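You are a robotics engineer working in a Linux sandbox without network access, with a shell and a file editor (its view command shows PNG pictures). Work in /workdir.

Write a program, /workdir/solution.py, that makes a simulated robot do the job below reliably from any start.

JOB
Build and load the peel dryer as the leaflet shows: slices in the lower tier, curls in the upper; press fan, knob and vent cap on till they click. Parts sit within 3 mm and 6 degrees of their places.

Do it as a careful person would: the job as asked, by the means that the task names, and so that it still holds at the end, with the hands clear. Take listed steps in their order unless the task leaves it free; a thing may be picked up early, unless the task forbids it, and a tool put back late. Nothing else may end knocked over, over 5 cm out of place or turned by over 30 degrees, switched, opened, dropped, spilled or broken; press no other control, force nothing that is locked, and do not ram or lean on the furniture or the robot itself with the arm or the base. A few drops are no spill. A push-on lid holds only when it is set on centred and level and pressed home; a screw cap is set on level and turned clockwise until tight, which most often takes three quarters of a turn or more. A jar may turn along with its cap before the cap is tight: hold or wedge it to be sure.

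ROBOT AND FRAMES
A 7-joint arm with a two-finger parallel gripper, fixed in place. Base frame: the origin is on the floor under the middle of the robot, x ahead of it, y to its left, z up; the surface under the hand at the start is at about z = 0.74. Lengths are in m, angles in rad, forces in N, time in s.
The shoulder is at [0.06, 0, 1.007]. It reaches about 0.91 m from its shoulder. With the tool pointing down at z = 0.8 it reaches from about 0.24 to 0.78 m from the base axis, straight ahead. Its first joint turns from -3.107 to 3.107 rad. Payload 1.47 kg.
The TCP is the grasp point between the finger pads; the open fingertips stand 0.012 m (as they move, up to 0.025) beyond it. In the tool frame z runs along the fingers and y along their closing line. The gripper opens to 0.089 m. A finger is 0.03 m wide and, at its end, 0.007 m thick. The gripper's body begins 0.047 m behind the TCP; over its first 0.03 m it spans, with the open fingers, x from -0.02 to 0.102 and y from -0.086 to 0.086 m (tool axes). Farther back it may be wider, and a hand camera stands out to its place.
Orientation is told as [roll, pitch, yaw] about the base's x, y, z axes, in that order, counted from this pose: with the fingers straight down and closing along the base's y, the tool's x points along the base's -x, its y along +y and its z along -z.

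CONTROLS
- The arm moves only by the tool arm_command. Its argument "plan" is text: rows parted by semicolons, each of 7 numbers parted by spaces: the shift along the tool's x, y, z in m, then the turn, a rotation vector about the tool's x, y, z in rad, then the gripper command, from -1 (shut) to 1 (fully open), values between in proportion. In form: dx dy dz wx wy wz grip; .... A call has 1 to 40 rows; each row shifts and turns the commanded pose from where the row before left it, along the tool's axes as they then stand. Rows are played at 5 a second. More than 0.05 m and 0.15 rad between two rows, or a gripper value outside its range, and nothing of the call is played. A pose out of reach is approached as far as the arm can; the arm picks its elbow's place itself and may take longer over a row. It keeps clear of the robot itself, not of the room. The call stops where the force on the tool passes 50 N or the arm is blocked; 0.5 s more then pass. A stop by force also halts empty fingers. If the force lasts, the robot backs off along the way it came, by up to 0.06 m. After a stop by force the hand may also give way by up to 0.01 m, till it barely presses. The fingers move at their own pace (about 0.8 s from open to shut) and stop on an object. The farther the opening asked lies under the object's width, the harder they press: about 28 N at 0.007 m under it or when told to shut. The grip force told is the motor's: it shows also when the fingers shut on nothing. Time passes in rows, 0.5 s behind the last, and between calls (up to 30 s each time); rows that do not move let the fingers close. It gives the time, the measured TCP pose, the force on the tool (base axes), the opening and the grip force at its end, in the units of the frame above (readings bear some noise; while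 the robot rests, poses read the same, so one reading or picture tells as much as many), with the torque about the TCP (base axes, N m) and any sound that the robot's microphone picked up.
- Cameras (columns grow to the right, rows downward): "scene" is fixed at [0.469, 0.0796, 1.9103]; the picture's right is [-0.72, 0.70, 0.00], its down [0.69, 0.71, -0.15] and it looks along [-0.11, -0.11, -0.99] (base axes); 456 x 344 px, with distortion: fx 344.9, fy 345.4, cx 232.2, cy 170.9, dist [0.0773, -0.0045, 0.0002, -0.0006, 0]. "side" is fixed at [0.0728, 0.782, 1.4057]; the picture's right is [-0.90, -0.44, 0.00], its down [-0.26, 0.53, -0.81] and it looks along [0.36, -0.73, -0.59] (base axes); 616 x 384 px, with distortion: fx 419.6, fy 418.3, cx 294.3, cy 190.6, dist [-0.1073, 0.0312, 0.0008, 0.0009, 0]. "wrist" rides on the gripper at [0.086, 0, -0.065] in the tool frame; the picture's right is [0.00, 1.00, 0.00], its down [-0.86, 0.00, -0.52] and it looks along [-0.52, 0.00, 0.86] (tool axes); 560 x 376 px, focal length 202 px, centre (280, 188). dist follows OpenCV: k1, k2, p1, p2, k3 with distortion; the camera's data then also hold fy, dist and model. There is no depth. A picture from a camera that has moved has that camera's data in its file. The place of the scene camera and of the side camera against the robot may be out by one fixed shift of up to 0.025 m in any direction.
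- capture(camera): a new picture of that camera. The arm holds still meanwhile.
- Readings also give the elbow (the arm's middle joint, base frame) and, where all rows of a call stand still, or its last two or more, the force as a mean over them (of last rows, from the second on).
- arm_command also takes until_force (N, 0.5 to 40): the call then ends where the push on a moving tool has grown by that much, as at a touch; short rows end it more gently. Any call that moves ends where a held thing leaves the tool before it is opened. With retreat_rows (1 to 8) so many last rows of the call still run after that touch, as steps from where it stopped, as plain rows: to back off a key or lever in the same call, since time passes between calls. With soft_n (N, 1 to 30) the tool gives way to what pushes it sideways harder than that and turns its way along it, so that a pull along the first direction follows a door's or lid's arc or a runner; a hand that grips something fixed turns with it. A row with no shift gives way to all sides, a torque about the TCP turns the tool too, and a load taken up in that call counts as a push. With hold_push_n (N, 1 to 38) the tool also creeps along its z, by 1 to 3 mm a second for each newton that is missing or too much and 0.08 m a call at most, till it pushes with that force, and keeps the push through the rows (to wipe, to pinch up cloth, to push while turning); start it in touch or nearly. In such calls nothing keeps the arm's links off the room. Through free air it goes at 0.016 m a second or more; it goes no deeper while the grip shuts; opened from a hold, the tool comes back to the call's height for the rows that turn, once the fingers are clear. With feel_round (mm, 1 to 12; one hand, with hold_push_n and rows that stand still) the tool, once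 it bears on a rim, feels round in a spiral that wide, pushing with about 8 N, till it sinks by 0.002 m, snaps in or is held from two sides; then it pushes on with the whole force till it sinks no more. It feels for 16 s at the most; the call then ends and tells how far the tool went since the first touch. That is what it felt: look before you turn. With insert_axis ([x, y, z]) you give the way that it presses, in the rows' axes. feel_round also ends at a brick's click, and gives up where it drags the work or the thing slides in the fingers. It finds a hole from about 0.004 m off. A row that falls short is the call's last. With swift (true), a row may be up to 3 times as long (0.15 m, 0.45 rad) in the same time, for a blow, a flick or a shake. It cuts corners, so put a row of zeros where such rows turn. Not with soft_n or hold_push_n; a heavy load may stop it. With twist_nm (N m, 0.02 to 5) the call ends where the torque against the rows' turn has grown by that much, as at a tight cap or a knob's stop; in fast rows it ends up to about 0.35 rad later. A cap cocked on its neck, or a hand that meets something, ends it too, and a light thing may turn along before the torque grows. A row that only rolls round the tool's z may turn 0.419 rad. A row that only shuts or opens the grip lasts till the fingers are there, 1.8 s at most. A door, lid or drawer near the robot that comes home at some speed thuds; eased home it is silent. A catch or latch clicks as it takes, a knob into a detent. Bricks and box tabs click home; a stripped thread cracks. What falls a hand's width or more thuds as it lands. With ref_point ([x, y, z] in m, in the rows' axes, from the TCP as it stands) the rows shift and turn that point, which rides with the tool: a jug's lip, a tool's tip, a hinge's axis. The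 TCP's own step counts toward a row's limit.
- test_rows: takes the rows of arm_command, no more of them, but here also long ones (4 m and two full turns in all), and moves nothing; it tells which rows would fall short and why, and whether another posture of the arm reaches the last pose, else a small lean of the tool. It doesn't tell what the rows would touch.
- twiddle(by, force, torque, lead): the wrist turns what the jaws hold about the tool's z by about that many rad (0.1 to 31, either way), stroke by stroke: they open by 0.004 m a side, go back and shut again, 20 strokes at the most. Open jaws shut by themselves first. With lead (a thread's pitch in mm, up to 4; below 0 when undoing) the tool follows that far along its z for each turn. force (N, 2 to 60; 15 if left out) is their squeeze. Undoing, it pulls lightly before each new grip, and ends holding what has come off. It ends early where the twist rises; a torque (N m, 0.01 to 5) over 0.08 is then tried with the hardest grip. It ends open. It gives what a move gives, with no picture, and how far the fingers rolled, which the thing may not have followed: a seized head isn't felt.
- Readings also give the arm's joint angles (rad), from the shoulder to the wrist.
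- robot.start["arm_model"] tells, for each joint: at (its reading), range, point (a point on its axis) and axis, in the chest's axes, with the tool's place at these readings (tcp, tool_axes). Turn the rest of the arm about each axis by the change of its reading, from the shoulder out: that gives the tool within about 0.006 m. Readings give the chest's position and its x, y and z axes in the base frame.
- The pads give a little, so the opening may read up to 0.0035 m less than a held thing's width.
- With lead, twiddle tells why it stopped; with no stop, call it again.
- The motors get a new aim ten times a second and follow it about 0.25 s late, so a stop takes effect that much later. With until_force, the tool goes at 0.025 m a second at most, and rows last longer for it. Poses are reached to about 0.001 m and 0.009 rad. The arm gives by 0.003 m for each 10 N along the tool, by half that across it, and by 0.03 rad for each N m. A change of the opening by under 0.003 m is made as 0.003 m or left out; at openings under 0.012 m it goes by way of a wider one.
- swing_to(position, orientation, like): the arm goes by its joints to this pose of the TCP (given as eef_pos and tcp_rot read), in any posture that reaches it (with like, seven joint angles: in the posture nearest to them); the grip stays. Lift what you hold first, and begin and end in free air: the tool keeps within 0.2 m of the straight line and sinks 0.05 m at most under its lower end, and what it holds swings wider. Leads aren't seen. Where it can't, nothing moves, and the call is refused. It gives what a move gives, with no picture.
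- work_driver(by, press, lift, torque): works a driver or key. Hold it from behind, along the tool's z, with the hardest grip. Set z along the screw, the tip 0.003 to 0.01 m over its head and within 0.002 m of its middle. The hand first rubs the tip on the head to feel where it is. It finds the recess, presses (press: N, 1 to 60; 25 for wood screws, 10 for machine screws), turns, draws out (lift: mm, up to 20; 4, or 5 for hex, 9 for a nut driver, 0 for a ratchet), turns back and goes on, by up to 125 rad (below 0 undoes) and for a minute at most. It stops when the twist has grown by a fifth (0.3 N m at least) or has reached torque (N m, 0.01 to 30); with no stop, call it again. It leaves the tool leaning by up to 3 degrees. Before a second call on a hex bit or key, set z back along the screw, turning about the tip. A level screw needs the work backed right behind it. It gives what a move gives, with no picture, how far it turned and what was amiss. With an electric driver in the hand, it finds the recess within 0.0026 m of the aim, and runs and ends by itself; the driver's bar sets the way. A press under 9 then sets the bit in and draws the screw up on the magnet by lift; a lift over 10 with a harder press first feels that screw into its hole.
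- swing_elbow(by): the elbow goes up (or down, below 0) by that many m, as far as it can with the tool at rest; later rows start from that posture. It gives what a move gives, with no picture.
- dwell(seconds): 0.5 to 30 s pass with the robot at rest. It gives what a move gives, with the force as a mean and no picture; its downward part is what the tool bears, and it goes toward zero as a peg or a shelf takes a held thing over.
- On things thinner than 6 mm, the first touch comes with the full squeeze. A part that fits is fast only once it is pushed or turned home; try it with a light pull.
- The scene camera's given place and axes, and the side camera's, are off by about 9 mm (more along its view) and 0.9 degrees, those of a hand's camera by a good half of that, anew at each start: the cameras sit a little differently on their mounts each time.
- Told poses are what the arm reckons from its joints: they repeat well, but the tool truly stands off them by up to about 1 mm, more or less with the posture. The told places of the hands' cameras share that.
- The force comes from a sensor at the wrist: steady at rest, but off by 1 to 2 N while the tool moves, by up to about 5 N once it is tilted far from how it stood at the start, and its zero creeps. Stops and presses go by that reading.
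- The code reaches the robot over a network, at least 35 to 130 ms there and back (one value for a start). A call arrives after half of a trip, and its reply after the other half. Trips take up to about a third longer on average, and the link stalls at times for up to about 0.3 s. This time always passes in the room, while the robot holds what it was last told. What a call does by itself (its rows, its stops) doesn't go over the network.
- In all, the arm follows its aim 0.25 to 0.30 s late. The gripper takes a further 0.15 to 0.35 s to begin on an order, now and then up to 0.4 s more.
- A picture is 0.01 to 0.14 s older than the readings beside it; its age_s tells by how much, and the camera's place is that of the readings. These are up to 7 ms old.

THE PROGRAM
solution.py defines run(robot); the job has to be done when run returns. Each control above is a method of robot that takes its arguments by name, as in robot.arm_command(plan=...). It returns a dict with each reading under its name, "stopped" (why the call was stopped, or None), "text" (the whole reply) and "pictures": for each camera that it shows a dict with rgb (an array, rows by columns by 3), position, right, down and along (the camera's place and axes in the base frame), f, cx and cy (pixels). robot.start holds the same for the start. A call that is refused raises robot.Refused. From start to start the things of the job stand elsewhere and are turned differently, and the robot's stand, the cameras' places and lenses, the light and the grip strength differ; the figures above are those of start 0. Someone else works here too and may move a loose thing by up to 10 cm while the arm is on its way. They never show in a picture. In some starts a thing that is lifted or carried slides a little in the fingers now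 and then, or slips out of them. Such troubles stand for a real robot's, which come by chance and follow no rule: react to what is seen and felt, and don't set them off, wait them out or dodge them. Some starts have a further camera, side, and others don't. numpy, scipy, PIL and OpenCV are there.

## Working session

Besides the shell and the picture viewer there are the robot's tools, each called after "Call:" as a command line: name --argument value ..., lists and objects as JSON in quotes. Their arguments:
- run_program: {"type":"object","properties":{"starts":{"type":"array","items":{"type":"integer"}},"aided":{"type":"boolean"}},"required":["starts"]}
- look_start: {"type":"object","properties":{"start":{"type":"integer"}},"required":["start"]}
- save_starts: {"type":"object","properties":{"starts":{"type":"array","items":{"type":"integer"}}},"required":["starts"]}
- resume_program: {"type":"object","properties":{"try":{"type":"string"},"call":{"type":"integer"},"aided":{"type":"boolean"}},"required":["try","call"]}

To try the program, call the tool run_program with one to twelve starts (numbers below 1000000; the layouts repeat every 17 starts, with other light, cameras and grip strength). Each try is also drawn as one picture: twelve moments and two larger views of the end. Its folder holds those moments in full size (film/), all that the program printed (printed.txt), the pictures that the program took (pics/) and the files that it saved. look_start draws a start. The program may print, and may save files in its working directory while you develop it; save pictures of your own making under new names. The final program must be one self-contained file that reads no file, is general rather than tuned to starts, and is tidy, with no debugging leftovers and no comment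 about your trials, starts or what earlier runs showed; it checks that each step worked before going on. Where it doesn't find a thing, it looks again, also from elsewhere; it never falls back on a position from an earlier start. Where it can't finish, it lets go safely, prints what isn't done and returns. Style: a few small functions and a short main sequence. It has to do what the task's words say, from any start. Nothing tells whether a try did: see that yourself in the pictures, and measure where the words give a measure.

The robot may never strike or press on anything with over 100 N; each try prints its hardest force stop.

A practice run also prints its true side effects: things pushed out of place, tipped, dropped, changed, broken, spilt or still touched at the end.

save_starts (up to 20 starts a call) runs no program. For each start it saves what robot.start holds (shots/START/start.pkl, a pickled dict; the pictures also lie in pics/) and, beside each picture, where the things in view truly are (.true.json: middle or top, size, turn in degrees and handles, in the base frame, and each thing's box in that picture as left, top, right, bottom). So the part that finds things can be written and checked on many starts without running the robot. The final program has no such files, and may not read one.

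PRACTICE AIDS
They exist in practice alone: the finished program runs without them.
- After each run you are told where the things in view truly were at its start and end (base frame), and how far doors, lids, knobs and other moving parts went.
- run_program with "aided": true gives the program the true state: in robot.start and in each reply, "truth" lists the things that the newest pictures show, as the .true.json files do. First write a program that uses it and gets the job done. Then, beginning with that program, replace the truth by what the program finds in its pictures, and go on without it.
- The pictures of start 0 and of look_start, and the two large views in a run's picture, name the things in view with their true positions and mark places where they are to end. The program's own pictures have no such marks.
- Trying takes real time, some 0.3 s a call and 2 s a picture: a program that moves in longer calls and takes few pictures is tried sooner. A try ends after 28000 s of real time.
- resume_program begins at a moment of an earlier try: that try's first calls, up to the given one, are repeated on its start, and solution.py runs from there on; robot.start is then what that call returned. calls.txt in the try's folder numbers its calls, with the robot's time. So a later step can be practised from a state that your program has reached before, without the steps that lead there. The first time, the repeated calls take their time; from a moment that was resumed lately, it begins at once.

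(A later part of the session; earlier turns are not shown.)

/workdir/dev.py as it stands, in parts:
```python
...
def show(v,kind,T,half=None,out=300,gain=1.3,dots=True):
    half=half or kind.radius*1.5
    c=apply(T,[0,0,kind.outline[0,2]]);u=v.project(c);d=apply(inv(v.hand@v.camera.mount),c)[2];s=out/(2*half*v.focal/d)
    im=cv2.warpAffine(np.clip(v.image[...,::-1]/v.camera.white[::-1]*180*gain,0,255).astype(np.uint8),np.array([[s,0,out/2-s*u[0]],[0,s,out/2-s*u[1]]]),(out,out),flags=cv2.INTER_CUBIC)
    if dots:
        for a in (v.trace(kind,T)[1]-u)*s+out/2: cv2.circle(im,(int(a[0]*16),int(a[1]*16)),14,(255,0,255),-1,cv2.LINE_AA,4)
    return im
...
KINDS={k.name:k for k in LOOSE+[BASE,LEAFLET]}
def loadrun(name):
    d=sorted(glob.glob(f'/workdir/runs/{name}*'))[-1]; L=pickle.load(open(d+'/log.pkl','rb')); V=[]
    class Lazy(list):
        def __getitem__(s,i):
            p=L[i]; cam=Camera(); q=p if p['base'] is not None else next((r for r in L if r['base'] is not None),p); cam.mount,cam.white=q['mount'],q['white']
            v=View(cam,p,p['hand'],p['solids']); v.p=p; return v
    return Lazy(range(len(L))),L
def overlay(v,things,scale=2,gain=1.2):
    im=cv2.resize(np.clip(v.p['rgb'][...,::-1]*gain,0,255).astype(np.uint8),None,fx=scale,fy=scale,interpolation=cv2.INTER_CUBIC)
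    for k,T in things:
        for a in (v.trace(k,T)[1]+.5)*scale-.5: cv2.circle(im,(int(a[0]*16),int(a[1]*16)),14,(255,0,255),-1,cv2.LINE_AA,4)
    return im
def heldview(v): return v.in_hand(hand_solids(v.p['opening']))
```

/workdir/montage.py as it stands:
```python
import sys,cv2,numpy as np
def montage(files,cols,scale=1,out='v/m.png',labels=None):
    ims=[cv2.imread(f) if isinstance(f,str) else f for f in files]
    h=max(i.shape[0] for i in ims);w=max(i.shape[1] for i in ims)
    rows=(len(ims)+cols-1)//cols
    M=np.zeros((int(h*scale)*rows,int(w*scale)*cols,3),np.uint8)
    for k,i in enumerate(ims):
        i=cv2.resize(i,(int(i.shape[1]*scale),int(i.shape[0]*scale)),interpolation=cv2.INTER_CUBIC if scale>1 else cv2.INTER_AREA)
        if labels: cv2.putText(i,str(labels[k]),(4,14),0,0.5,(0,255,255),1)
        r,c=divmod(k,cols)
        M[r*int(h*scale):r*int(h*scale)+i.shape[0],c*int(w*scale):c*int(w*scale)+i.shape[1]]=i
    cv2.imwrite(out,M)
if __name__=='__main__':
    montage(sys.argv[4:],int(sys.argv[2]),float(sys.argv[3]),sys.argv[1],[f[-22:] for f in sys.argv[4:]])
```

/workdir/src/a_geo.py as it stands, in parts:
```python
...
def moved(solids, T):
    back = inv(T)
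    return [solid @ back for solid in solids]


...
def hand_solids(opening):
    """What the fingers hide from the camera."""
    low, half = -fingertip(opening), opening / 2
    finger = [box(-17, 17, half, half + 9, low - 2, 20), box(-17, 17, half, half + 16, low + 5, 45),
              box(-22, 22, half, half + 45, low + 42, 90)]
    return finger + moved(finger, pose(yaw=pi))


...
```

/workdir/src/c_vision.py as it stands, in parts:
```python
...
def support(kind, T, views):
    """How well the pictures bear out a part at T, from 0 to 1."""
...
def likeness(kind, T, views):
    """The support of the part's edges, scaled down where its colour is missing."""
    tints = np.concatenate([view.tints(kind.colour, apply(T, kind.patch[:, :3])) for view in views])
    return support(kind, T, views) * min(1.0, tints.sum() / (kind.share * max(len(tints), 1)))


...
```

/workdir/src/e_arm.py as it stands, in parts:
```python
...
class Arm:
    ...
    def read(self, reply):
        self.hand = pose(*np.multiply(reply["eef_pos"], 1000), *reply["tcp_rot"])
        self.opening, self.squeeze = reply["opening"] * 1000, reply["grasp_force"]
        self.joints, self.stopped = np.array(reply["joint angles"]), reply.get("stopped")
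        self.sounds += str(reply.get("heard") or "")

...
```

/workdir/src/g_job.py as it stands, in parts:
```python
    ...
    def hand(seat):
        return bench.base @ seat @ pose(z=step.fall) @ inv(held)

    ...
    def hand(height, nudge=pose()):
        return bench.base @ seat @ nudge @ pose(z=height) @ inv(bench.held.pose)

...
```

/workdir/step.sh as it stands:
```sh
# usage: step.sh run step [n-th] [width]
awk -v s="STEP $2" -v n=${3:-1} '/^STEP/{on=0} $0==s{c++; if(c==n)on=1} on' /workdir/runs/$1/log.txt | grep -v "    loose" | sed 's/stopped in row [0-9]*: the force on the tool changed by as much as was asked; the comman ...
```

```bash
cd /workdir && sh step.sh 014_start1 fan 1 120 | grep -v -e "(5,)" -e "(2,)" -e TOUCH | awk 'NR<32 || NR>66'; for s in 0 1 4 8; do echo == $s; sh step.sh 014_start$s knob 1 140 | head -50; done
```

```text
STEP fan
  take call 103
    grip plan [0.0,0.0,37.0,0.0,0.0,-165.0] part [567.0,331.8,747.7,0.1,-0.0,0.0] cpu 0.1
    pic 30 call 105 t 210.8 [519.1,318.0,934.4,-0.1,-0.2,-165.1]
      grip 34 -> 33.6 0.2
    grip plan [0.0,0.0,37.0,0.0,0.0,-165.0] part [567.8,331.6,747.6,0.1,-0.0,0.0] cpu 0.1
    pic 31 call 108 t 215.6 [568.0,331.2,829.6,-0.1,-0.2,-165.0]
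    grip plan [0.0,0.0,37.0,0.0,0.0,-165.0] part [567.9,331.7,748.4,0.1,-0.0,0.0] cpu 0.1
      move (2.5,) 5N True left [-0.0,-0.3,-0.8] F [-0.2,0.5,-0.2]
      grip 10 -> 17.9 20.4
  seat_part call 113
    pic 32 call 117 t 230.0 [414.8,346.2,882.3,-0.3,0.2,-90.1]
    held [0.0,-0.0,-0.0] [-0.1,-0.8,0.0] 0.42 open 17.9 20.3
    track base [-0.1,0.8,0.1,0.0,-0.0,0.1] 0.75
    pic 33 call 119 t 233.5 [415.4,376.3,825.3,-0.3,0.2,-90.1]
    held [0.0,0.0,-0.0] [0.6,0.0,0.0] 0.58 open 17.9 20.2
    track base [-0.1,-0.1,0.2,0.0,-0.1,0.0] 0.81
      move (0.6,) 3N False left [-0.5,1.2,-11.9] F [-0.4,0.3,-0.3]
    pic 34 call 124 t 240.5 [415.1,377.7,826.3,0.2,0.1,-89.7]
    held [0.0,0.0,-0.0] [0.0,-0.0,-0.0] 0.57 open 17.9 20.4
    track base [0.2,0.0,0.2,0.0,0.0,-0.1] 0.81
      move (0.6,) 3N False left [0.6,0.1,-11.6] F [-0.3,0.1,-0.4]
    pic 35 call 129 t 247.7 [415.0,376.9,825.9,0.1,0.0,-90.1]
    held [0.0,0.0,-0.0] [0.0,0.0,-0.0] 0.58 open 17.9 20.7
    track base [-0.2,-0.1,-0.1,0.0,-0.0,0.1] 0.8
      move (0.6,) 3N False left [-0.4,0.1,-11.4] F [-0.3,0.1,-0.7]
    pic 36 call 134 t 255.1 [414.7,377.7,827.0,0.1,-0.0,-89.7]
    held [0.0,0.0,-0.0] [-0.0,0.1,0.0] 0.54 open 17.9 20.3
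    track base [0.0,0.1,-0.1,-0.0,-0.0,-0.1] 0.8
      move (0.6,) 3N False left [0.4,-0.2,-12.3] F [0.0,0.0,-0.6]
    pic 37 call 139 t 262.1 [415.8,377.1,825.9,-0.4,0.2,-90.2]
    pic 46 call 184 t 326.6 [413.8,376.7,825.2,-0.4,-4.3,-90.1]
    held [-0.0,0.0,0.0] [0.3,-0.1,-0.0] 0.54 open 17.6 20.4
    track base [0.1,-0.1,-0.1,-0.0,0.0,0.0] 0.8
      move (0.6,) 3N False left [0.6,0.1,-13.9] F [-0.1,0.3,0.2]
    pic 47 call 189 t 333.3 [414.7,377.5,825.1,-0.2,-3.8,-89.6]
    held [-0.0,0.0,0.0] [0.1,-0.0,0.0] 0.53 open 17.6 20.3
    track base [0.0,0.1,0.2,-0.0,-0.0,-0.0] 0.81
      move (0.6,) 3N False left [0.4,0.5,-11.5] F [-0.4,-0.3,-0.3]
    pic 48 call 194 t 340.4 [415.6,378.2,826.1,0.2,-4.0,-90.1]
    held [-0.0,0.0,0.0] [-0.0,0.0,0.0] 0.53 open 17.6 21.3
    track base [0.0,-0.0,-0.1,-0.0,0.0,0.0] 0.8
      move (0.6,) 3N False left [-1.3,-0.8,-12.4] F [0.2,0.8,0.6]
   !! seat_part the fan does not go in
  recover call 197
      move (0.8,) 2N False left [0.5,-0.3,-7.3] F [0.0,0.1,-0.2]
  let_go call 203
      grip 27 -> 26.9 0.0
    pic 49 call 208 t 365.2 [380.7,339.6,915.4,0.0,11.5,-133.1]
    pic 50 call 210 t 366.6 [439.1,401.7,885.2,-0.1,11.2,-133.2]
    track base [0.1,-0.7,0.3,0.1,0.0,0.1] 0.85
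  inspect 0 right
  take call 210
    grip plan [0.0,0.0,37.0,0.0,0.0,-165.0] part [567.5,332.0,750.7,0.1,-0.1,0.3] cpu 0.1
    pic 51 call 212 t 368.6 [519.4,318.3,937.3,-0.2,0.0,-164.9]
      grip 34 -> 33.6 0.0
    grip plan [0.0,0.0,37.0,0.0,0.0,-165.0] part [567.6,332.8,750.1,0.1,-0.1,0.3] cpu 0.1
    pic 52 call 215 t 373.1 [567.3,332.8,832.5,-0.2,0.0,-164.8]
    grip plan [0.0,0.0,37.0,0.0,0.0,-165.0] part [567.3,332.7,748.9,0.1,-0.1,0.3] cpu 0.1
      move (2.5,) 5N True left [-0.1,0.1,-0.2] F [0.2,-0.4,-0.1]
      grip 10 -> 17.6 20.3
  seat_part call 220
    pic 53 call 224 t 387.7 [414.5,345.3,882.6,-0.2,0.0,-90.0]
    held [0.0,0.0,0.0] [-0.6,-0.6,-0.0] 0.42 open 17.6 19.4
    track base [-0.1,0.3,-0.3,-0.0,0.0,-0.1] 0.74
    pic 54 call 226 t 391.2 [415.9,375.9,825.6,-0.2,0.1,-89.9]
    held [-0.0,-0.0,-0.0] [-0.3,1.1,-0.0] 0.56 open 17.6 19.2
    track base [-0.0,0.0,0.1,-0.0,-0.0,0.1] 0.82
      move (0.6,) 3N False left [-0.4,-0.8,-12.9] F [-0.1,0.1,0.3]
    pic 55 call 231 t 398.1 [414.4,374.9,825.6,-0.2,0.1,-89.4]
    held [-0.0,0.0,0.0] [-0.0,0.1,-0.0] 0.53 open 17.6 20.0
    track base [0.0,-0.1,0.0,-0.1,-0.0,0.0] 0.81
      move (0.6,) 3N False left [-0.4,0.1,-13.4] F [0.0,0.1,0.4]
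    pic 56 call 236 t 405.0 [412.9,374.9,825.7,0.3,0.0,-89.9]
    held [-0.0,0.0,0.0] [-0.2,0.0,-0.1] 0.49 open 17.6 19.3
    track base [-0.1,0.0,-0.0,-0.0,-0.1,-0.0] 0.79
      move (0.6,) 3N False left [-0.2,-0.1,-13.5] F [0.2,0.4,0.4]
    pic 57 call 241 t 411.5 [413.7,375.2,824.9,-0.3,0.0,-90.0]
    held [0.0,0.0,-0.0] [0.2,-0.6,-0.0] 0.53 open 17.6 19.4
    track base [0.1,-0.1,-0.1,-0.0,-0.0,-0.0] 0.8
      move (0.6,) 3N False left [-0.1,-0.5,-13.4] F [0.1,0.0,0.0]
    pic 58 call 246 t 418.0 [414.3,375.0,825.8,-0.2,0.0,-90.0]
    held [-0.0,0.0,0.0] [-0.1,0.5,-0.1] 0.5 open 17.6 19.7
    track base [0.1,0.0,0.1,0.0,-0.0,0.0] 0.81
      move (0.6,) 3N False left [-0.6,-0.1,-11.7] F [0.8,0.5,-0.7]
    pic 59 call 251 t 424.8 [413.9,375.4,826.4,0.1,-0.6,-90.0]
    held [-0.0,0.0,0.0] [-0.1,0.1,-0.1] 0.46 open 17.6 19.3
    track base [0.1,0.0,0.0,0.0,0.1,-0.0] 0.81
      move (0.6,) 3N False left [0.5,0.4,-14.4] F [0.1,-0.2,0.1]
    pic 60 call 256 t 431.2 [413.8,375.0,825.6,-0.2,0.0,-89.9]
    held [-0.0,0.0,0.0] [0.1,-0.0,-0.1] 0.49 open 17.6 19.3
    track base [-0.3,-0.1,-0.1,-0.0,-0.0,-0.1] 0.8
      move (0.6,) 3N False left [-0.2,-0.4,-12.8] F [-0.1,-0.3,-0.3]
    pic 61 call 261 t 437.9 [414.0,375.3,825.6,-0.2,0.0,-89.9]
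    held [-0.0,0.0,0.0] [0.1,0.0,-0.1] 0.49 open 17.6 19.0
    track base [0.2,0.1,0.2,0.0,-0.0,0.2] 0.81
      move (0.6,) 3N False left [-1.2,-0.2,-13.0] F [0.8,0.3,0.2]
    pic 62 call 266 t 444.9 [413.4,375.0,826.1,0.2,-0.1,-89.5]
    held [-0.0,0.0,0.0] [0.0,-0.0,-0.1] 0.49 open 17.6 19.3
    track base [-0.1,-0.1,-0.1,-0.1,-0.0,-0.1] 0.8
      move (0.6,) 3N False left [0.4,-1.1,-12.7] F [0.4,0.3,0.2]
    pic 63 call 271 t 451.8 [414.1,374.5,825.7,-0.4,-0.5,-90.0]
    held [0.0,0.0,0.0] [0.1,-0.1,-0.0] 0.49 open 17.6 19.5
    track base [0.1,0.0,-0.0,0.0,0.1,0.0] 0.79
      move (0.6,) 3N False left [-0.3,0.4,-6.0] F [1.0,-0.7,0.4]
  let_go call 273
      grip 27 -> 26.9 0.1
    pic 64 call 278 t 465.2 [379.9,339.2,915.4,-0.2,11.5,-133.3]
    pic 65 call 280 t 466.8 [439.3,401.8,885.5,-0.1,11.4,-133.2]
    track base [-0.3,-0.1,0.1,0.0,0.0,-0.1] 0.85
  inspect 1 right
  press_home call 280
      grip 0 -> 0.0 22.9
      move (0.8,) 4N False left [-0.2,-0.4,-4.1] F [0.6,-0.5,0.4]
      push 12 [415.1 376.9 810.5] [-2.6,-2.9,10.6]
      heard snap stopped None [-6.2,-6.8,20.2] [-0.17,0.27,0.03]
      push 20 [414.6 376.8 809.5] [-6.2,-6.8,20.2]
      grip 60 -> 59.9 0.0
    pic 66 call 290 t 488.7 [380.1,339.7,915.7,0.1,11.4,-133.2]
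    pic 67 call 292 t 490.1 [438.7,402.1,885.2,-0.0,11.1,-133.2]
    track base [-0.2,-0.0,0.2,0.0,0.0,0.1] 0.86
  inspect 1 right
== 0
STEP knob
  take call 146
    grip plan [0.0,0.0,29.8,0.0,0.0,150.0] part [539.6,-214.0,747.9,-0.0,-0.0,0.0] cpu 0.2
    pic 37 call 148 t 246.0 [496.3,-189.6,928.1,-0.1,-0.1,150.1]
      grip 43 -> 42.9 0.2
    grip plan [0.0,0.0,29.8,0.0,0.0,150.0] part [540.1,-215.3,748.0,-0.0,-0.0,0.0] cpu 0.1
    pic 38 call 151 t 251.0 [539.9,-216.1,822.8,-0.1,-0.3,150.2]
    grip plan [0.0,0.0,29.8,0.0,0.0,150.0] part [540.2,-215.5,749.5,-0.0,-0.0,0.0] cpu 0.1
      move (2.5,) 5N True left [-0.0,-0.2,0.1] F [-0.2,0.3,0.1]
      grip 19 -> 28.2 22.3
  seat_part call 156
    pic 39 call 158 t 262.9 [337.3,-61.4,877.4,-0.2,-0.2,-178.5]
   !! watch_held the knob is not seen in the fingers
   !! seat_part the knob is not seen in the fingers
  recover call 158
      move (5,) 4N True left [0.4,0.1,-0.5] F [0.0,0.2,-0.3]
       TOUCH [0.3,0.2,0.2] [-0.02,0.05,0.0]
      move (0.8,) 2N False left [0.0,0.0,-4.8] F [0.3,0.2,0.2]
  let_go call 162
      grip 36 -> 35.8 0.0
   !! travel out of reach
    pic 40 call 167 t 281.0 [401.8,-62.5,887.5,0.0,11.7,177.1]
    track base [-0.3,0.0,0.3,-0.0,0.0,0.1] 0.85
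  inspect 0 right
  take call 167
    grip plan [0.0,0.0,29.8,0.0,0.0,150.0] part [540.2,-215.4,749.3,0.1,-0.1,0.1] cpu 0.2
    pic 41 call 169 t 283.5 [496.9,-191.4,929.5,-0.3,0.1,149.8]
      grip 43 -> 42.9 0.1
    grip plan [0.0,0.0,29.8,0.0,0.0,150.0] part [539.8,-215.2,749.2,0.1,-0.1,0.1] cpu 0.1
    pic 42 call 172 t 288.4 [539.4,-215.2,824.2,-0.3,0.1,149.9]
    grip plan [0.0,0.0,29.8,0.0,0.0,150.0] part [539.6,-215.2,748.6,0.1,-0.1,0.1] cpu 0.1
      move (2.5,) 5N True left [-0.6,-0.1,-0.3] F [-0.1,0.2,-0.4]
      grip 19 -> 28.2 22.6
  seat_part call 177
    pic 43 call 179 t 300.1 [337.4,-60.7,877.5,-0.2,0.3,-178.8]
   !! watch_held the knob is not seen in the fingers
   !! seat_part the knob is not seen in the fingers
  recover call 179
      move (5,) 4N True left [-0.7,-0.4,-0.1] F [0.2,0.2,-0.3]
       TOUCH [0.2,0.1,0.1] [-0.01,0.02,0.0]
      move (0.8,) 2N False left [-1.2,-0.2,-4.9] F [0.2,0.1,0.1]
  let_go call 183
      grip 36 -> 35.8 0.1
   !! travel out of reach
    pic 44 call 188 t 319.4 [402.0,-62.7,888.0,0.1,11.5,177.3]
    track base [0.5,0.0,-0.5,0.0,0.0,-0.0] 0.86
  inspect 0 right
   !! carry_out the knob could not be fitted
== 1
STEP knob
  take call 68
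    grip plan [1.4,0.4,33.4,0.0,20.0,-165.0] part [788.1,225.6,739.3,0.0,0.0,0.0] cpu 2.3
    pic 22 call 70 t 147.8 [693.7,202.8,896.3,-0.1,20.0,-165.2]
      grip 43 -> 42.8 0.0
    grip plan [1.4,0.4,33.4,0.0,20.0,-165.0] part [785.9,225.8,747.9,0.0,-0.0,0.0] cpu 1.5
    pic 23 call 73 t 154.2 [772.6,221.8,823.5,-0.1,19.8,-165.2]
    grip plan [1.4,0.4,33.4,0.0,20.0,-165.0] part [787.5,225.8,740.9,0.0,-0.0,-0.0] cpu 0.7
      move (2.5,) 5N True left [-0.3,0.4,-1.0] F [-0.2,0.3,-0.1]
      grip 19 -> 27.7 27.0
  seat_part call 78
    pic 24 call 80 t 168.4 [354.1,262.2,870.7,0.0,19.8,-135.2]
    held [0.0,-0.0,0.0] [-0.3,0.6,-0.2] 0.37 open 27.7 27.5
    track base [0.4,0.1,0.4,0.0,-0.0,0.1] 0.86
      move (5,) 4N True left [0.1,-0.3,0.2] F [-0.1,0.2,-0.3]
    pic 25 call 82 t 171.5 [373.8,281.8,823.9,-0.3,20.1,-135.3]
    held [-0.0,0.0,-0.0] [0.2,0.1,-0.0] 0.35 open 27.7 27.5
    track base [-0.1,0.1,0.3,0.0,0.0,0.0] 0.87
      move (2,) 3N True left [0.2,0.5,0.8] F [-0.1,0.2,-0.1]
       TOUCH [-0.2,0.3,0.0] [-0.05,-0.02,-0.01]
      move (0.6,) 3N False left [0.3,-0.2,-4.5] F [-0.2,0.3,0.0]
  let_go call 84
      grip 36 -> 36.4 0.0
    pic 26 call 89 t 184.3 [338.8,244.2,917.6,0.0,11.6,-133.3]
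    pic 27 call 91 t 185.7 [397.6,306.9,887.9,0.0,11.4,-133.3]
    track base [0.1,0.3,0.0,0.0,0.0,-0.1] 0.86
  inspect 1 right
  press_home call 91
      grip 0 -> 0.0 21.1
      move (5,) 5N True left [-0.2,-0.2,0.3] F [0.0,0.2,-0.4]
       TOUCH [-0.2,0.3,0.1] [-0.07,-0.01,0.0]
      move (0.8,) 4N False left [-0.5,-0.2,-4.1] F [-0.2,0.3,0.1]
      push 12 [374.3 281.2 808.7] [-2.7,-2.5,12.0]
      heard snap stopped None [-5.4,-5.0,19.0] [-0.26,0.2,0.0]
      push 20 [374.1 281.2 807.3] [-5.4,-5.0,19.0]
      grip 60 -> 59.6 0.1
    pic 28 call 101 t 207.2 [338.7,244.3,917.5,0.1,11.5,-133.2]
    pic 29 call 103 t 208.6 [397.8,306.9,887.3,0.1,11.3,-133.2]
    track base [0.1,-0.5,-0.5,-0.0,-0.0,-0.1] 0.87
  inspect 1 right
== 4
STEP knob
  take call 151
    grip plan [1.4,-1.4,32.0,0.0,10.0,135.0] part [747.2,200.3,740.0,-0.0,0.0,0.0] cpu 0.7
    pic 38 call 153 t 249.7 [695.3,251.8,910.6,-0.1,10.0,134.9]
      grip 43 -> 42.9 0.0
    grip plan [1.4,-1.4,32.0,0.0,10.0,135.0] part [748.5,198.5,755.1,-0.0,0.0,-0.0] cpu 0.4
    pic 39 call 157 t 256.1 [744.2,202.5,833.5,-0.1,10.1,135.0]
    grip plan [1.4,-1.4,32.0,0.0,10.0,135.0] part [747.7,198.3,745.6,-0.0,0.0,-0.0] cpu 0.2
      move (2.5,) 5N True left [-0.1,0.2,0.2] F [-0.6,-1.1,-0.3]
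      grip 19 -> 28.5 23.3
  seat_part call 162
    pic 40 call 166 t 270.4 [407.8,331.4,877.2,-0.6,10.4,-141.2]
    held [0.0,-0.0,0.0] [-1.7,-0.3,-0.3] 0.31 open 28.1 23.1
    track base [0.1,-0.0,-0.0,0.0,-0.0,-0.1] 0.82
      move (5,) 4N True left [-0.2,-0.0,-0.3] F [-0.3,-1.1,-0.4]
    pic 41 call 168 t 273.6 [430.2,348.3,825.5,-0.6,10.4,-141.2]
    held [5.7,-6.2,0.7] [0.5,0.7,0.3] 0.38 open 28.1 23.2
    track base [0.1,0.1,0.0,0.0,-0.0,-0.0] 0.85
      move (2,) 3N True left [-0.1,-0.5,-0.0] F [0.1,-1.6,-0.3]
       TOUCH [-0.2,-1.2,0.3] [0.18,0.02,0.02]
      move (0.6,) 3N False left [-0.3,0.0,-12.9] F [-0.2,-1.2,0.3]
      move (5,) 4N True left [-0.4,-0.2,0.3] F [0.1,-1.3,-0.5]
    pic 42 call 173 t 279.8 [429.7,344.3,824.5,-6.4,16.6,-143.0]
    held [0.0,-0.0,0.0] [-0.1,0.0,0.0] 0.5 open 28.1 23.1
    track base [-0.1,0.1,-0.0,0.0,-0.0,-0.0] 0.84
      move (2,) 3N True left [0.0,-0.3,-0.3] F [0.1,-1.1,-0.2]
       TOUCH [-0.1,-1.0,0.0] [0.16,0.05,0.03]
      move (0.6,) 3N False left [0.0,-0.4,-12.6] F [-0.1,-1.0,0.0]
      move (5,) 4N True left [-0.3,0.7,0.2] F [-0.2,-1.4,-0.6]
    pic 43 call 178 t 285.8 [429.6,343.3,824.5,-6.9,16.3,-143.1]
    held [0.0,-0.0,0.0] [0.2,-0.0,0.1] 0.47 open 28.1 22.7
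    track base [0.0,0.0,-0.2,0.0,-0.0,-0.1] 0.85
      move (2,) 3N True left [0.4,0.4,0.2] F [-0.2,-1.1,-0.3]
       TOUCH [-0.1,-0.5,0.0] [0.19,0.04,0.02]
      move (0.6,) 3N False left [0.2,-0.3,-12.5] F [-0.1,-0.5,0.0]
      move (5,) 4N True left [-0.8,0.7,0.1] F [0.1,-1.2,-0.4]
    pic 44 call 183 t 291.9 [430.4,343.3,824.4,-6.4,16.6,-143.0]
    held [0.0,-0.0,0.0] [-0.3,-0.1,-0.1] 0.5 open 28.1 22.8
    track base [-0.0,0.0,0.1,0.0,-0.0,0.1] 0.85
      move (2,) 3N True left [0.2,0.6,-0.1] F [0.0,-1.1,-0.3]
       TOUCH [-0.1,-1.0,0.1] [0.15,0.02,0.03]
      move (0.6,) 3N False left [0.1,0.7,-13.5] F [-0.1,-1.0,0.1]
      move (5,) 4N True left [0.2,-0.0,-0.4] F [0.0,-1.1,-0.4]
    pic 45 call 188 t 298.0 [429.2,343.8,825.0,-6.8,16.4,-142.6]
    held [0.0,-0.0,0.0] [0.0,0.2,0.0] 0.48 open 28.1 22.5
    track base [-0.1,0.1,-0.1,0.0,-0.0,0.0] 0.85
      move (2,) 3N True left [0.4,0.2,0.2] F [-0.1,-1.1,-0.1]
       TOUCH [0.0,0.0,0.6] [0.18,0.0,0.02]
      move (0.6,) 3N False left [0.4,0.1,-7.3] F [0.0,0.0,0.6]
  let_go call 190
== 8
STEP knob
  take call 135
   !! plan_grip there is no way to grip the knob
   !! take there is no way to grip the knob
  recover call 135
  let_go call 135
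      grip 36 -> 36.0 0.1
    pic 35 call 140 t 239.9 [471.7,237.0,917.4,0.0,11.6,-142.3]
    pic 36 call 142 t 242.0 [539.7,289.3,887.2,0.0,11.5,-142.3]
    track base [0.1,-0.2,0.0,0.1,0.1,-0.0] 0.89
  inspect 0 right
  take call 142
   !! plan_grip there is no way to grip the knob
   !! take there is no way to grip the knob
  recover call 142
  let_go call 142
      grip 40.0 -> 40.0 0.1
    pic 37 call 147 t 250.0 [472.8,237.7,917.3,0.0,11.5,-142.3]
    pic 38 call 149 t 252.1 [539.2,288.9,887.5,0.0,11.5,-142.3]
    track base [0.1,0.1,0.0,0.0,-0.0,0.1] 0.9
  inspect 0 right
   !! carry_out the knob could not be fitted
```

```bash
cd /workdir && cat > t.py <<'E'
exec(open('dev.py').read())
import sys
ims=[];lab=[]
for run,idx in (('014_start0',(38,39)),('014_start1',(22,23,24,25,32,33)),('014_start4',(38,39,40,41))):
    V,L=loadrun(run)
    for i in idx:
        v=V[i]
        if L[i]['held']:
            k=KINDS[L[i]['held'][0]]; T=L[i]['held'][1]; h=heldview(v)
            ims.append(show(h,k,T,half=k.radius*1.5+8,out=400,gain=1.8))
        else:
            j=i
            while not L[j]['held']: j+=1
            name=L[j]['held'][0]; t=[t for t in L[j-1]['loose'] if t[0]==name][0]
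            ims.append(show(v,KINDS[name],t[1],half=30,out=400))
        lab.append(f'{run} {i}')
montage(ims,4,1,'v/a.png',lab)
E
python t.py
```

```text
(no output)
```

View /workdir/v/a.png

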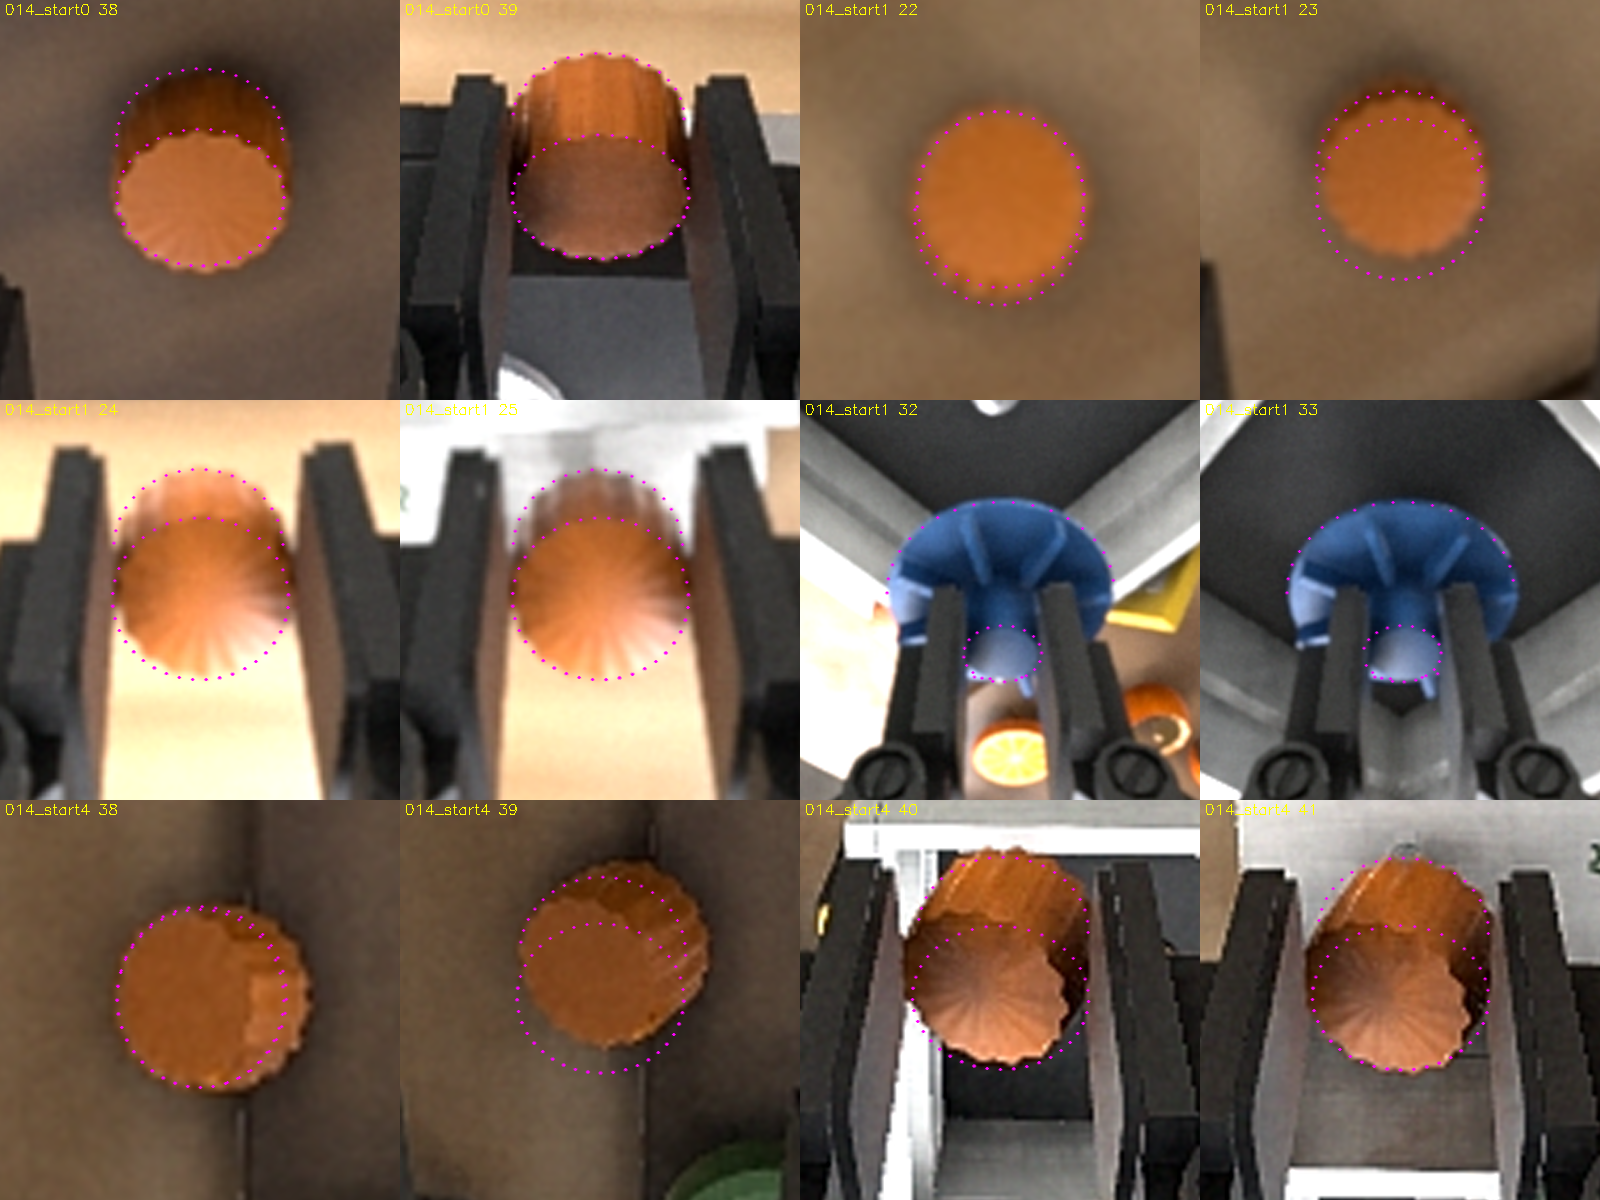

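```bash
cd /workdir && grep -n -B1 -e '!! watch_held' -e '!! take the' -e '!! track' runs/014_start*/log.txt | grep -v '^--' | sed 's/runs.014_//; s/log.txt//' | cut -c1-130
```

```text
start0/-190-    pic 39 call 158 t 262.9 [337.3, -61.4, 877.4, -0.2, -0.2, -178.5]
start0/:191:   !! watch_held the knob is not seen in the fingers
start0/-214-    pic 43 call 179 t 300.1 [337.4, -60.7, 877.5, -0.2, 0.3, -178.8]
start0/:215:   !! watch_held the knob is not seen in the fingers
start0/-339-      heard None stopped stopped in row 4: the held thing left the tool; the commanded pose is now the measured one [-
start0/:340:   !! take the slice did not lift
start0/-648-    pic 156 call 579 t 1177.7 [434.8, -28.4, 989.7, -0.3, 0.0, -163.3]
start0/:649:   !! watch_held the lid is not seen in the fingers
start0/-671-    pic 161 call 602 t 1220.3 [434.6, -29.9, 990.9, -0.1, -0.1, -163.9]
start0/:672:   !! watch_held the lid is not seen in the fingers
start1/-29-    pic 13 call 34 t 89.2 [469.9, 322.0, 862.7, -0.2, 0.1, -135.4]
start1/:30:   !! watch_held the filter is not seen in the fingers
start1/-527-   !! plan_grip there is no way to grip the slice
start1/:528:   !! take there is no way to grip the slice
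start1/-625-   !! plan_grip there is no way to grip the curl
start1/:626:   !! take there is no way to grip the curl
start1/-635-   !! plan_grip there is no way to grip the curl
start1/:636:   !! take there is no way to grip the curl
start1/-645-   !! plan_grip there is no way to grip the curl
start1/:646:   !! take there is no way to grip the curl
start1/-772-    pic 162 call 633 t 1122.1 [437.9, 402.2, 1005.6, 0.0, 11.2, -133.2]
start1/:773:   !! track the dryer is not clearly seen
start1/-779-    pic 164 call 640 t 1130.0 [438.2, 402.2, 1006.2, -0.0, 11.2, -133.3]
start1/:780:   !! track the dryer is not clearly seen
start4/-387-    pic 78 call 320 t 514.7 [369.5, 194.2, 925.2, -0.3, 0.3, -96.6]
start4/:388:   !! watch_held the slice is not seen in the fingers
start4/-411-    pic 83 call 346 t 565.4 [371.3, 194.7, 924.9, -0.2, 0.1, -96.5]
start4/:412:   !! watch_held the slice is not seen in the fingers
start4/-435-    pic 88 call 371 t 614.8 [370.8, 194.3, 925.3, 0.0, -0.1, -96.5]
start4/:436:   !! watch_held the slice is not seen in the fingers
start4/-459-    pic 93 call 396 t 665.8 [369.4, 193.7, 924.4, 0.1, -0.1, -96.9]
start4/:460:   !! watch_held the slice is not seen in the fingers
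start4/-483-    pic 98 call 421 t 718.4 [370.1, 194.8, 924.2, -0.1, 0.0, -96.7]
start4/:484:   !! watch_held the slice is not seen in the fingers
start4/-638-    pic 133 call 558 t 985.6 [241.0, 611.8, 829.1, 0.0, -0.3, -112.7]
start4/:639:   !! take the lid has moved
start4/-702-    pic 149 call 614 t 1071.6 [405.8, 279.8, 1007.6, 0.1, 11.4, -141.0]
start4/:703:   !! track the dryer is not clearly seen
start4/-709-    pic 151 call 621 t 1078.9 [405.7, 279.3, 1007.4, 0.1, 11.3, -141.0]
start4/:710:   !! track the dryer is not clearly seen
start8/-20-    pic 11 call 25 t 70.6 [855.6, 107.1, 855.7, 0.0, 43.7, -134.3]
start8/:21:   !! take the filter has moved
start8/-170-   !! plan_grip there is no way to grip the knob
start8/:171:   !! take there is no way to grip the knob
start8/-180-   !! plan_grip there is no way to grip the knob
start8/:181:   !! take there is no way to grip the knob
start8/-643-   !! plan_grip there is no way to grip the curl
start8/:644:   !! take there is no way to grip the curl
start8/-665-    pic 144 call 544 t 948.8 [514.0, 359.5, 987.7, -0.1, 10.0, -156.2]
start8/:666:   !! watch_held the lid is not seen in the fingers
start8/-692-    pic 150 call 570 t 997.1 [540.2, 370.6, 934.8, 0.5, 10.5, -156.4]
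start8/:693:   !! watch_held the lid is not seen in the fingers
```

```bash
cd /workdir && cat > t.py <<'E'
exec(open('dev.py').read())
import sys
ims=[];lab=[]
for run,idx in (('014_start0',(156,161)),('014_start8',(144,150,11)),('014_start4',(78,133,149)),('014_start1',(162,))):
    V,L=loadrun(run)
    for i in idx:
        v=V[i]; th=[]
        if L[i]['held']:
            k=KINDS[L[i]['held'][0]]; T=L[i]['held'][1]; th=[(k,v.hand@T)]; v.solids=moved(hand_solids(L[i]['opening']),v.hand)
            print(run,i,support(k,v.hand@T,[v]),likeness(k,v.hand@T,[v]))
        else:
            th=[(KINDS[t[0]],t[1]) for t in L[i]['loose']]+[(KINDS[t[0]],L[i]['base']@t[1]) for t in L[i]['built'][-1:]]
        ims.append(overlay(v,th,1,1.4)); lab.append(f'{run} {i}')
montage(ims,3,1,'v/a.png',lab)
E
python t.py
```

```text
014_start0 156 0.5545576580413871 0.017329926813793348
014_start0 161 0.5339059007333585 0.10010735638750473
014_start8 144 0.5673577803606756 0.2659489595440667
014_start8 150 0.5980661551803884 0.22427480819264567
014_start4 78 0.7468045250059915 0.0
```

View /workdir/v/a.png

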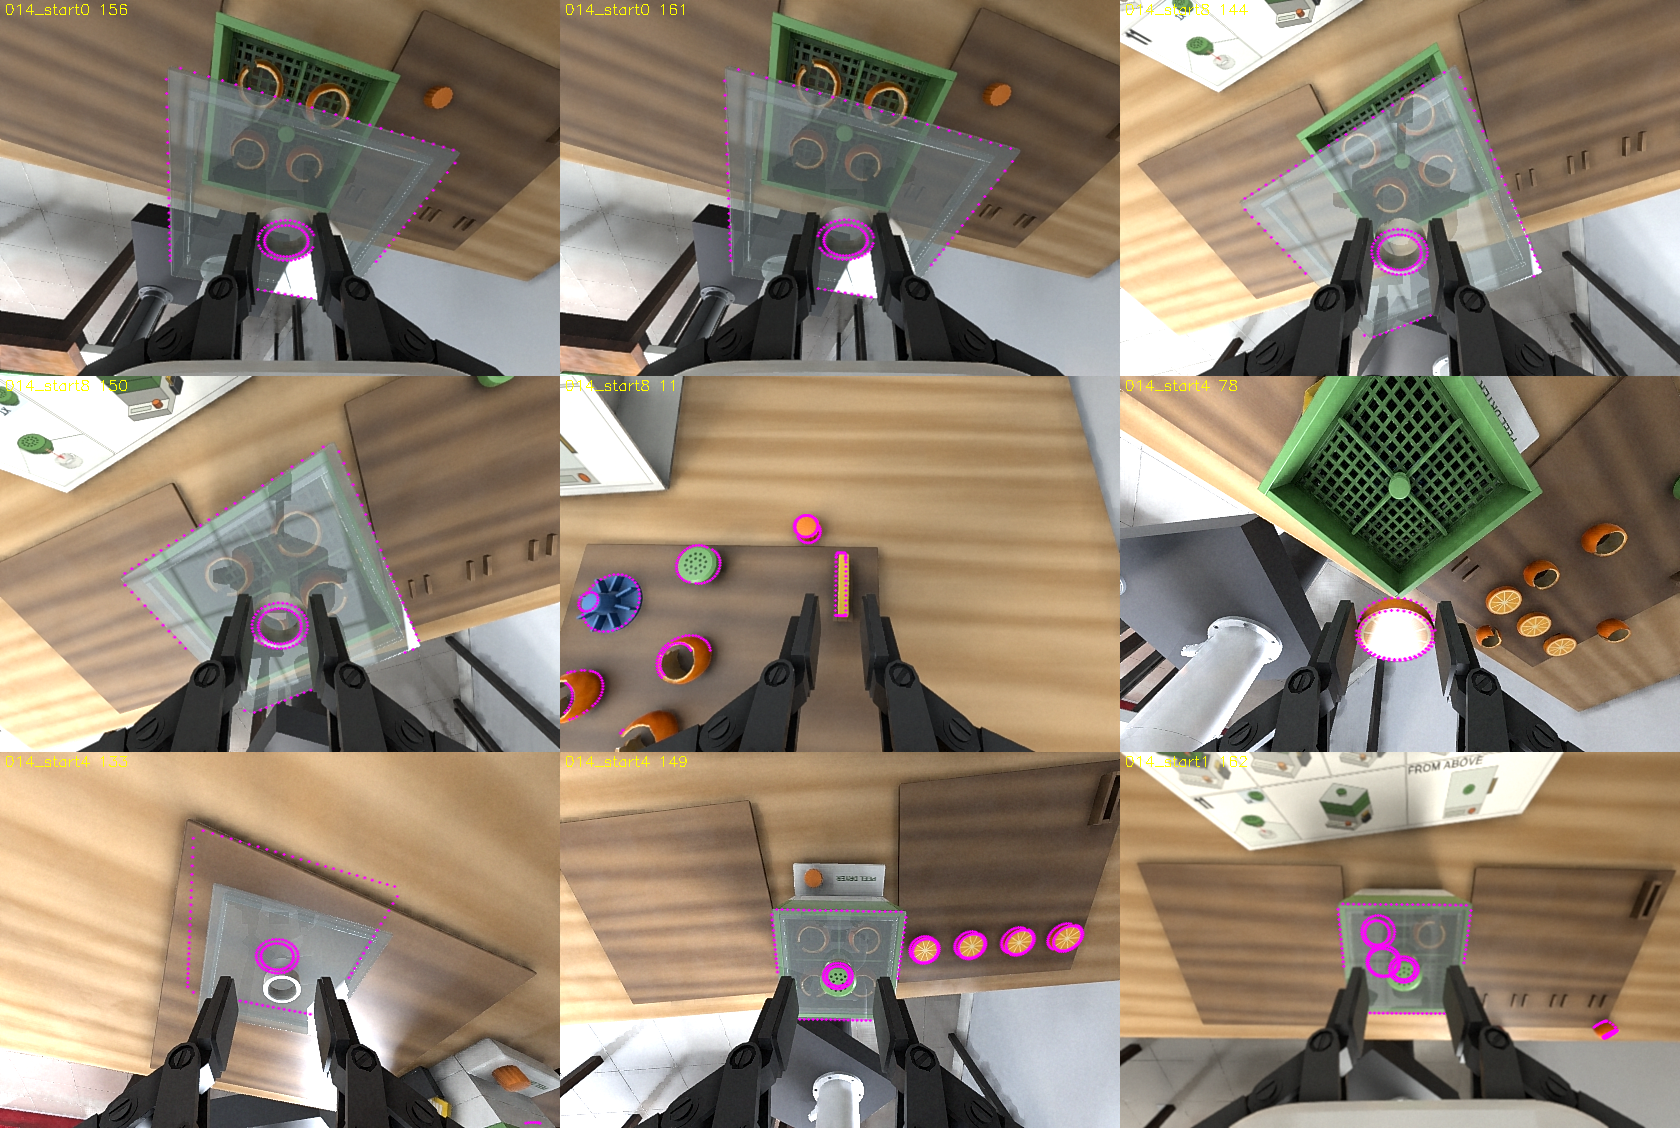

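```bash
cd /workdir && sed -n 630,655p runs/014_start4/log.txt | cut -c1-200; grep -m1 "    loose" runs/014_start4/log.txt; sed -n 505,545p runs/014_start1/log.txt | cut -c1-220; sed -n 618,628p runs/014_start1/log.txt | cut -c1-220; cat > t.py <<'E'
exec(open('dev.py').read())
ims=[];lab=[]
for run,idx in (('014_start4',(132,133,134,136)),):
    V,L=loadrun(run)
    for i in idx:
        v=V[i]; th=[(KINDS[t[0]],t[1]) for t in L[i+1]['loose']]
        ims.append(overlay(v,th,1.3,1.4)); lab.append(f'{run} {i}')
montage(ims,2,1,'v/a.png',lab)
E
python t.py
```

```text
  inspect 4 right
STEP lid
  take call 553
    grip plan [0.0, 0.0, 36.6, 0.0, 0.0, -75.0] part [241.7, 612.3, 747.7, -0.3, -0.1, -37.5] cpu 0.1
    pic 132 call 555 t 981.0 [224.1, 567.2, 984.6, -0.1, -0.2, -112.7]
    loose [('lid', 242, 612, 747, 0, 0.78)]
      grip 48 -> 47.7 0.0
    grip plan [0.0, 0.0, 36.6, 0.0, 0.0, -75.0] part [241.6, 611.9, 747.4, 0.1, -0.1, -37.5] cpu 0.1
    pic 133 call 558 t 985.6 [241.0, 611.8, 829.1, 0.0, -0.3, -112.7]
   !! take the lid has moved
  recover call 558
  let_go call 558
      grip 51.7 -> 51.4 0.0
    pic 134 call 563 t 992.1 [340.2, 224.8, 1023.8, 0.0, 11.4, -141.0]
    pic 135 call 565 t 993.3 [406.3, 278.9, 994.2, 0.1, 11.2, -140.9]
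  inspect 0 right
  take call 565
    grip plan [0.0, 0.0, 36.6, 0.0, 0.0, -75.0] part [241.6, 611.8, 747.6, 0.2, -0.3, -37.6] cpu 0.1
    pic 136 call 567 t 996.5 [221.8, 565.6, 984.1, 0.3, 0.0, -112.8]
    loose [('lid', 217, 529, 748, 0, 0.75)]
    grip plan [0.0, 0.0, 36.6, 0.0, 0.0, -75.0] part [216.8, 528.7, 747.9, 0.1, 0.2, -40.0] cpu 0.1
    pic 137 call 569 t 999.8 [196.0, 483.3, 984.1, -0.1, 0.1, -115.1]
    loose [('lid', 217, 529, 748, 0, 0.82)]
      grip 48 -> 47.7 0.0
    grip plan [0.0, 0.0, 36.6, 0.0, 0.0, -75.0] part [217.2, 528.6, 747.7, 0.3, 0.0, -40.1] cpu 0.1
    pic 138 call 572 t 1003.4 [217.1, 528.1, 828.9, -0.1, -0.1, -115.1]
    loose [('slice', 568, 11, 756, 0, 0.94), ('slice', 512, 68, 755, 0, 0.94), ('slice', 624, -46, 756, 0, 0.92), ('slice', 457, 125, 754, 0, 0.9), ('cap', 690, 215, 749, 0, 0.9), ('tier', 344, 487, 748, 0, 0.88), ('guard', 224, 367, 748, 1, 0.85), ('tier', 57, 543, 748, 0, 0.84), ('fan', 633, 264, 749, 0, 0.81), ('curl', 619, 156, 749, 1, 0.8), ('curl', 556, 110, 748, 1, 0.79), ('lid', 242, 612, 748, 0, 0.76), ('curl', 700, -16, 749, 1, 0.76), ('curl', 500, -11, 748, 5, 0.69), ('filter', 774, 94, 748, 0, 0.67), ('knob', 747, 198, 747, 0, 0.54)]
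    grip plan [11.0, -0.0, 25.3, 0.0, 0.0, 180.0] part [592.3, -9.5, 755.3, -0.0, 0.0, -0.0] cpu 1.8
    pic 103 call 423 t 733.0 [603.4, -9.3, 826.1, 0.1, -0.3, -179.9]
    grip plan [11.0, -0.0, 25.3, 0.0, 0.0, 180.0] part [593.3, -9.2, 754.5, -0.1, 0.0, -0.0] cpu 0.9
      move (2.5,) {'until_force': 5} True left [0.5, 0.0, -0.0] F [0.3, -0.6, -0.5]
      grip 47 -> 48.4 3.1
  seat_part call 428
    pic 104 call 430 t 746.4 [352.1, 375.0, 925.3, 0.0, -0.4, -179.5]
    held [-0.0, 0.0, 0.0] [0.8, 0.6, -0.1] 0.81 open 48.4 2.9
    track tier [-0.0, -0.2, -0.0, 0.0, -0.0, -0.1] 0.71
      move (5,) {'until_force': 4} True left [-0.2, 0.0, -1.0] F [0.0, -0.8, -0.6]
    pic 105 call 432 t 751.1 [382.2, 376.0, 862.0, -0.1, -0.3, -179.9]
    held [-0.0, -0.0, 0.0] [0.1, -0.2, -0.1] 0.82 open 48.4 3.2
    track tier [-0.0, 0.4, 0.2, 0.0, 0.0, 0.0] 0.76
      move (2,) {'until_force': 3} True left [-0.2, -0.1, -0.2] F [0.2, -0.6, -0.4]
      move (0.6,) {'until_force': 3} True left [-0.1, 0.0, 0.1] F [0.2, -0.7, -0.3]
  let_go call 434
      grip 53.5 -> 54.0 0.0
    pic 106 call 439 t 762.3 [380.3, 340.0, 963.4, 0.2, 11.7, -133.0]
    pic 107 call 441 t 763.6 [438.3, 401.7, 933.7, 0.1, 11.5, -133.2]
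    track tier [0.2, 0.0, 0.0, 0.0, -0.0, 0.0] 0.83
  inspect 3 right
  take call 441
   !! plan_grip there is no way to grip the slice
   !! take there is no way to grip the slice
  recover call 441
  let_go call 441
      grip 58.0 -> 58.0 0.0
    pic 108 call 446 t 775.8 [380.4, 339.7, 963.6, 0.2, 11.8, -133.2]
    pic 109 call 448 t 777.2 [438.3, 402.0, 933.6, 0.1, 11.5, -133.2]
    track tier [0.0, 0.3, 0.3, 0.0, -0.0, -0.1] 0.82
  inspect 3 right
   !! carry_out the slice could not be fitted
STEP tier
  take call 448
    grip plan [0.0, 0.0, 42.5, 0.0, 0.0, -60.0] part [35.5, 509.4, 747.4, 0.0, -0.0, -41.3] cpu 0.1
    pic 110 call 450 t 781.1 [26.7, 460.9, 990.2, 0.0, -0.1, -101.2]
    loose [('tier', 36, 510, 748, 0, 0.81), ('curl', 572, -78, 747, 21, 0.57)]
      grip 32 -> 31.9 0.0
    grip plan [0.0, 0.0, 42.5, 0.0, 0.0, -60.0] part [35.6, 510.1, 747.8, -0.0, -0.1, -41.4] cpu 0.1
    pic 111 call 453 t 786.4 [35.9, 510.0, 835.0, -0.1, -0.2, -101.4]
    grip plan [0.0, 0.0, 42.5, 0.0, 0.0, -60.0] part [36.0, 509.9, 748.2, 0.1, 0.0, -41.4] cpu 0.1
    track tier [0.2, -0.8, -0.1, 0.0, -0.0, 0.0] 0.77
  inspect 0 right
  take call 520
    grip plan [-12.0, -12.0, 35.4, 0.0, 50.0, -135.0] part [457.0, 374.6, 844.7, -6.1, 3.1, -46.4] cpu 4.5
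    pic 129 call 522 t 941.3 [304.8, 382.0, 956.7, 2.9, 43.2, -179.1]
    loose [('curl', 414, 422, 843, 3, 0.8), ('curl', 461, 376, 845, 15, 0.76), ('cap', 706, 180, 748, 0, 0.73), ('curl', 401, 69, 742, 22, 0.66), ('curl', 572, -81, 744, 24, 0.53)]
      grip 49.5 -> 49.3 0.0
   !! plan_grip there is no way to grip the curl
   !! take there is no way to grip the curl
  recover call 523
  let_go call 523
```

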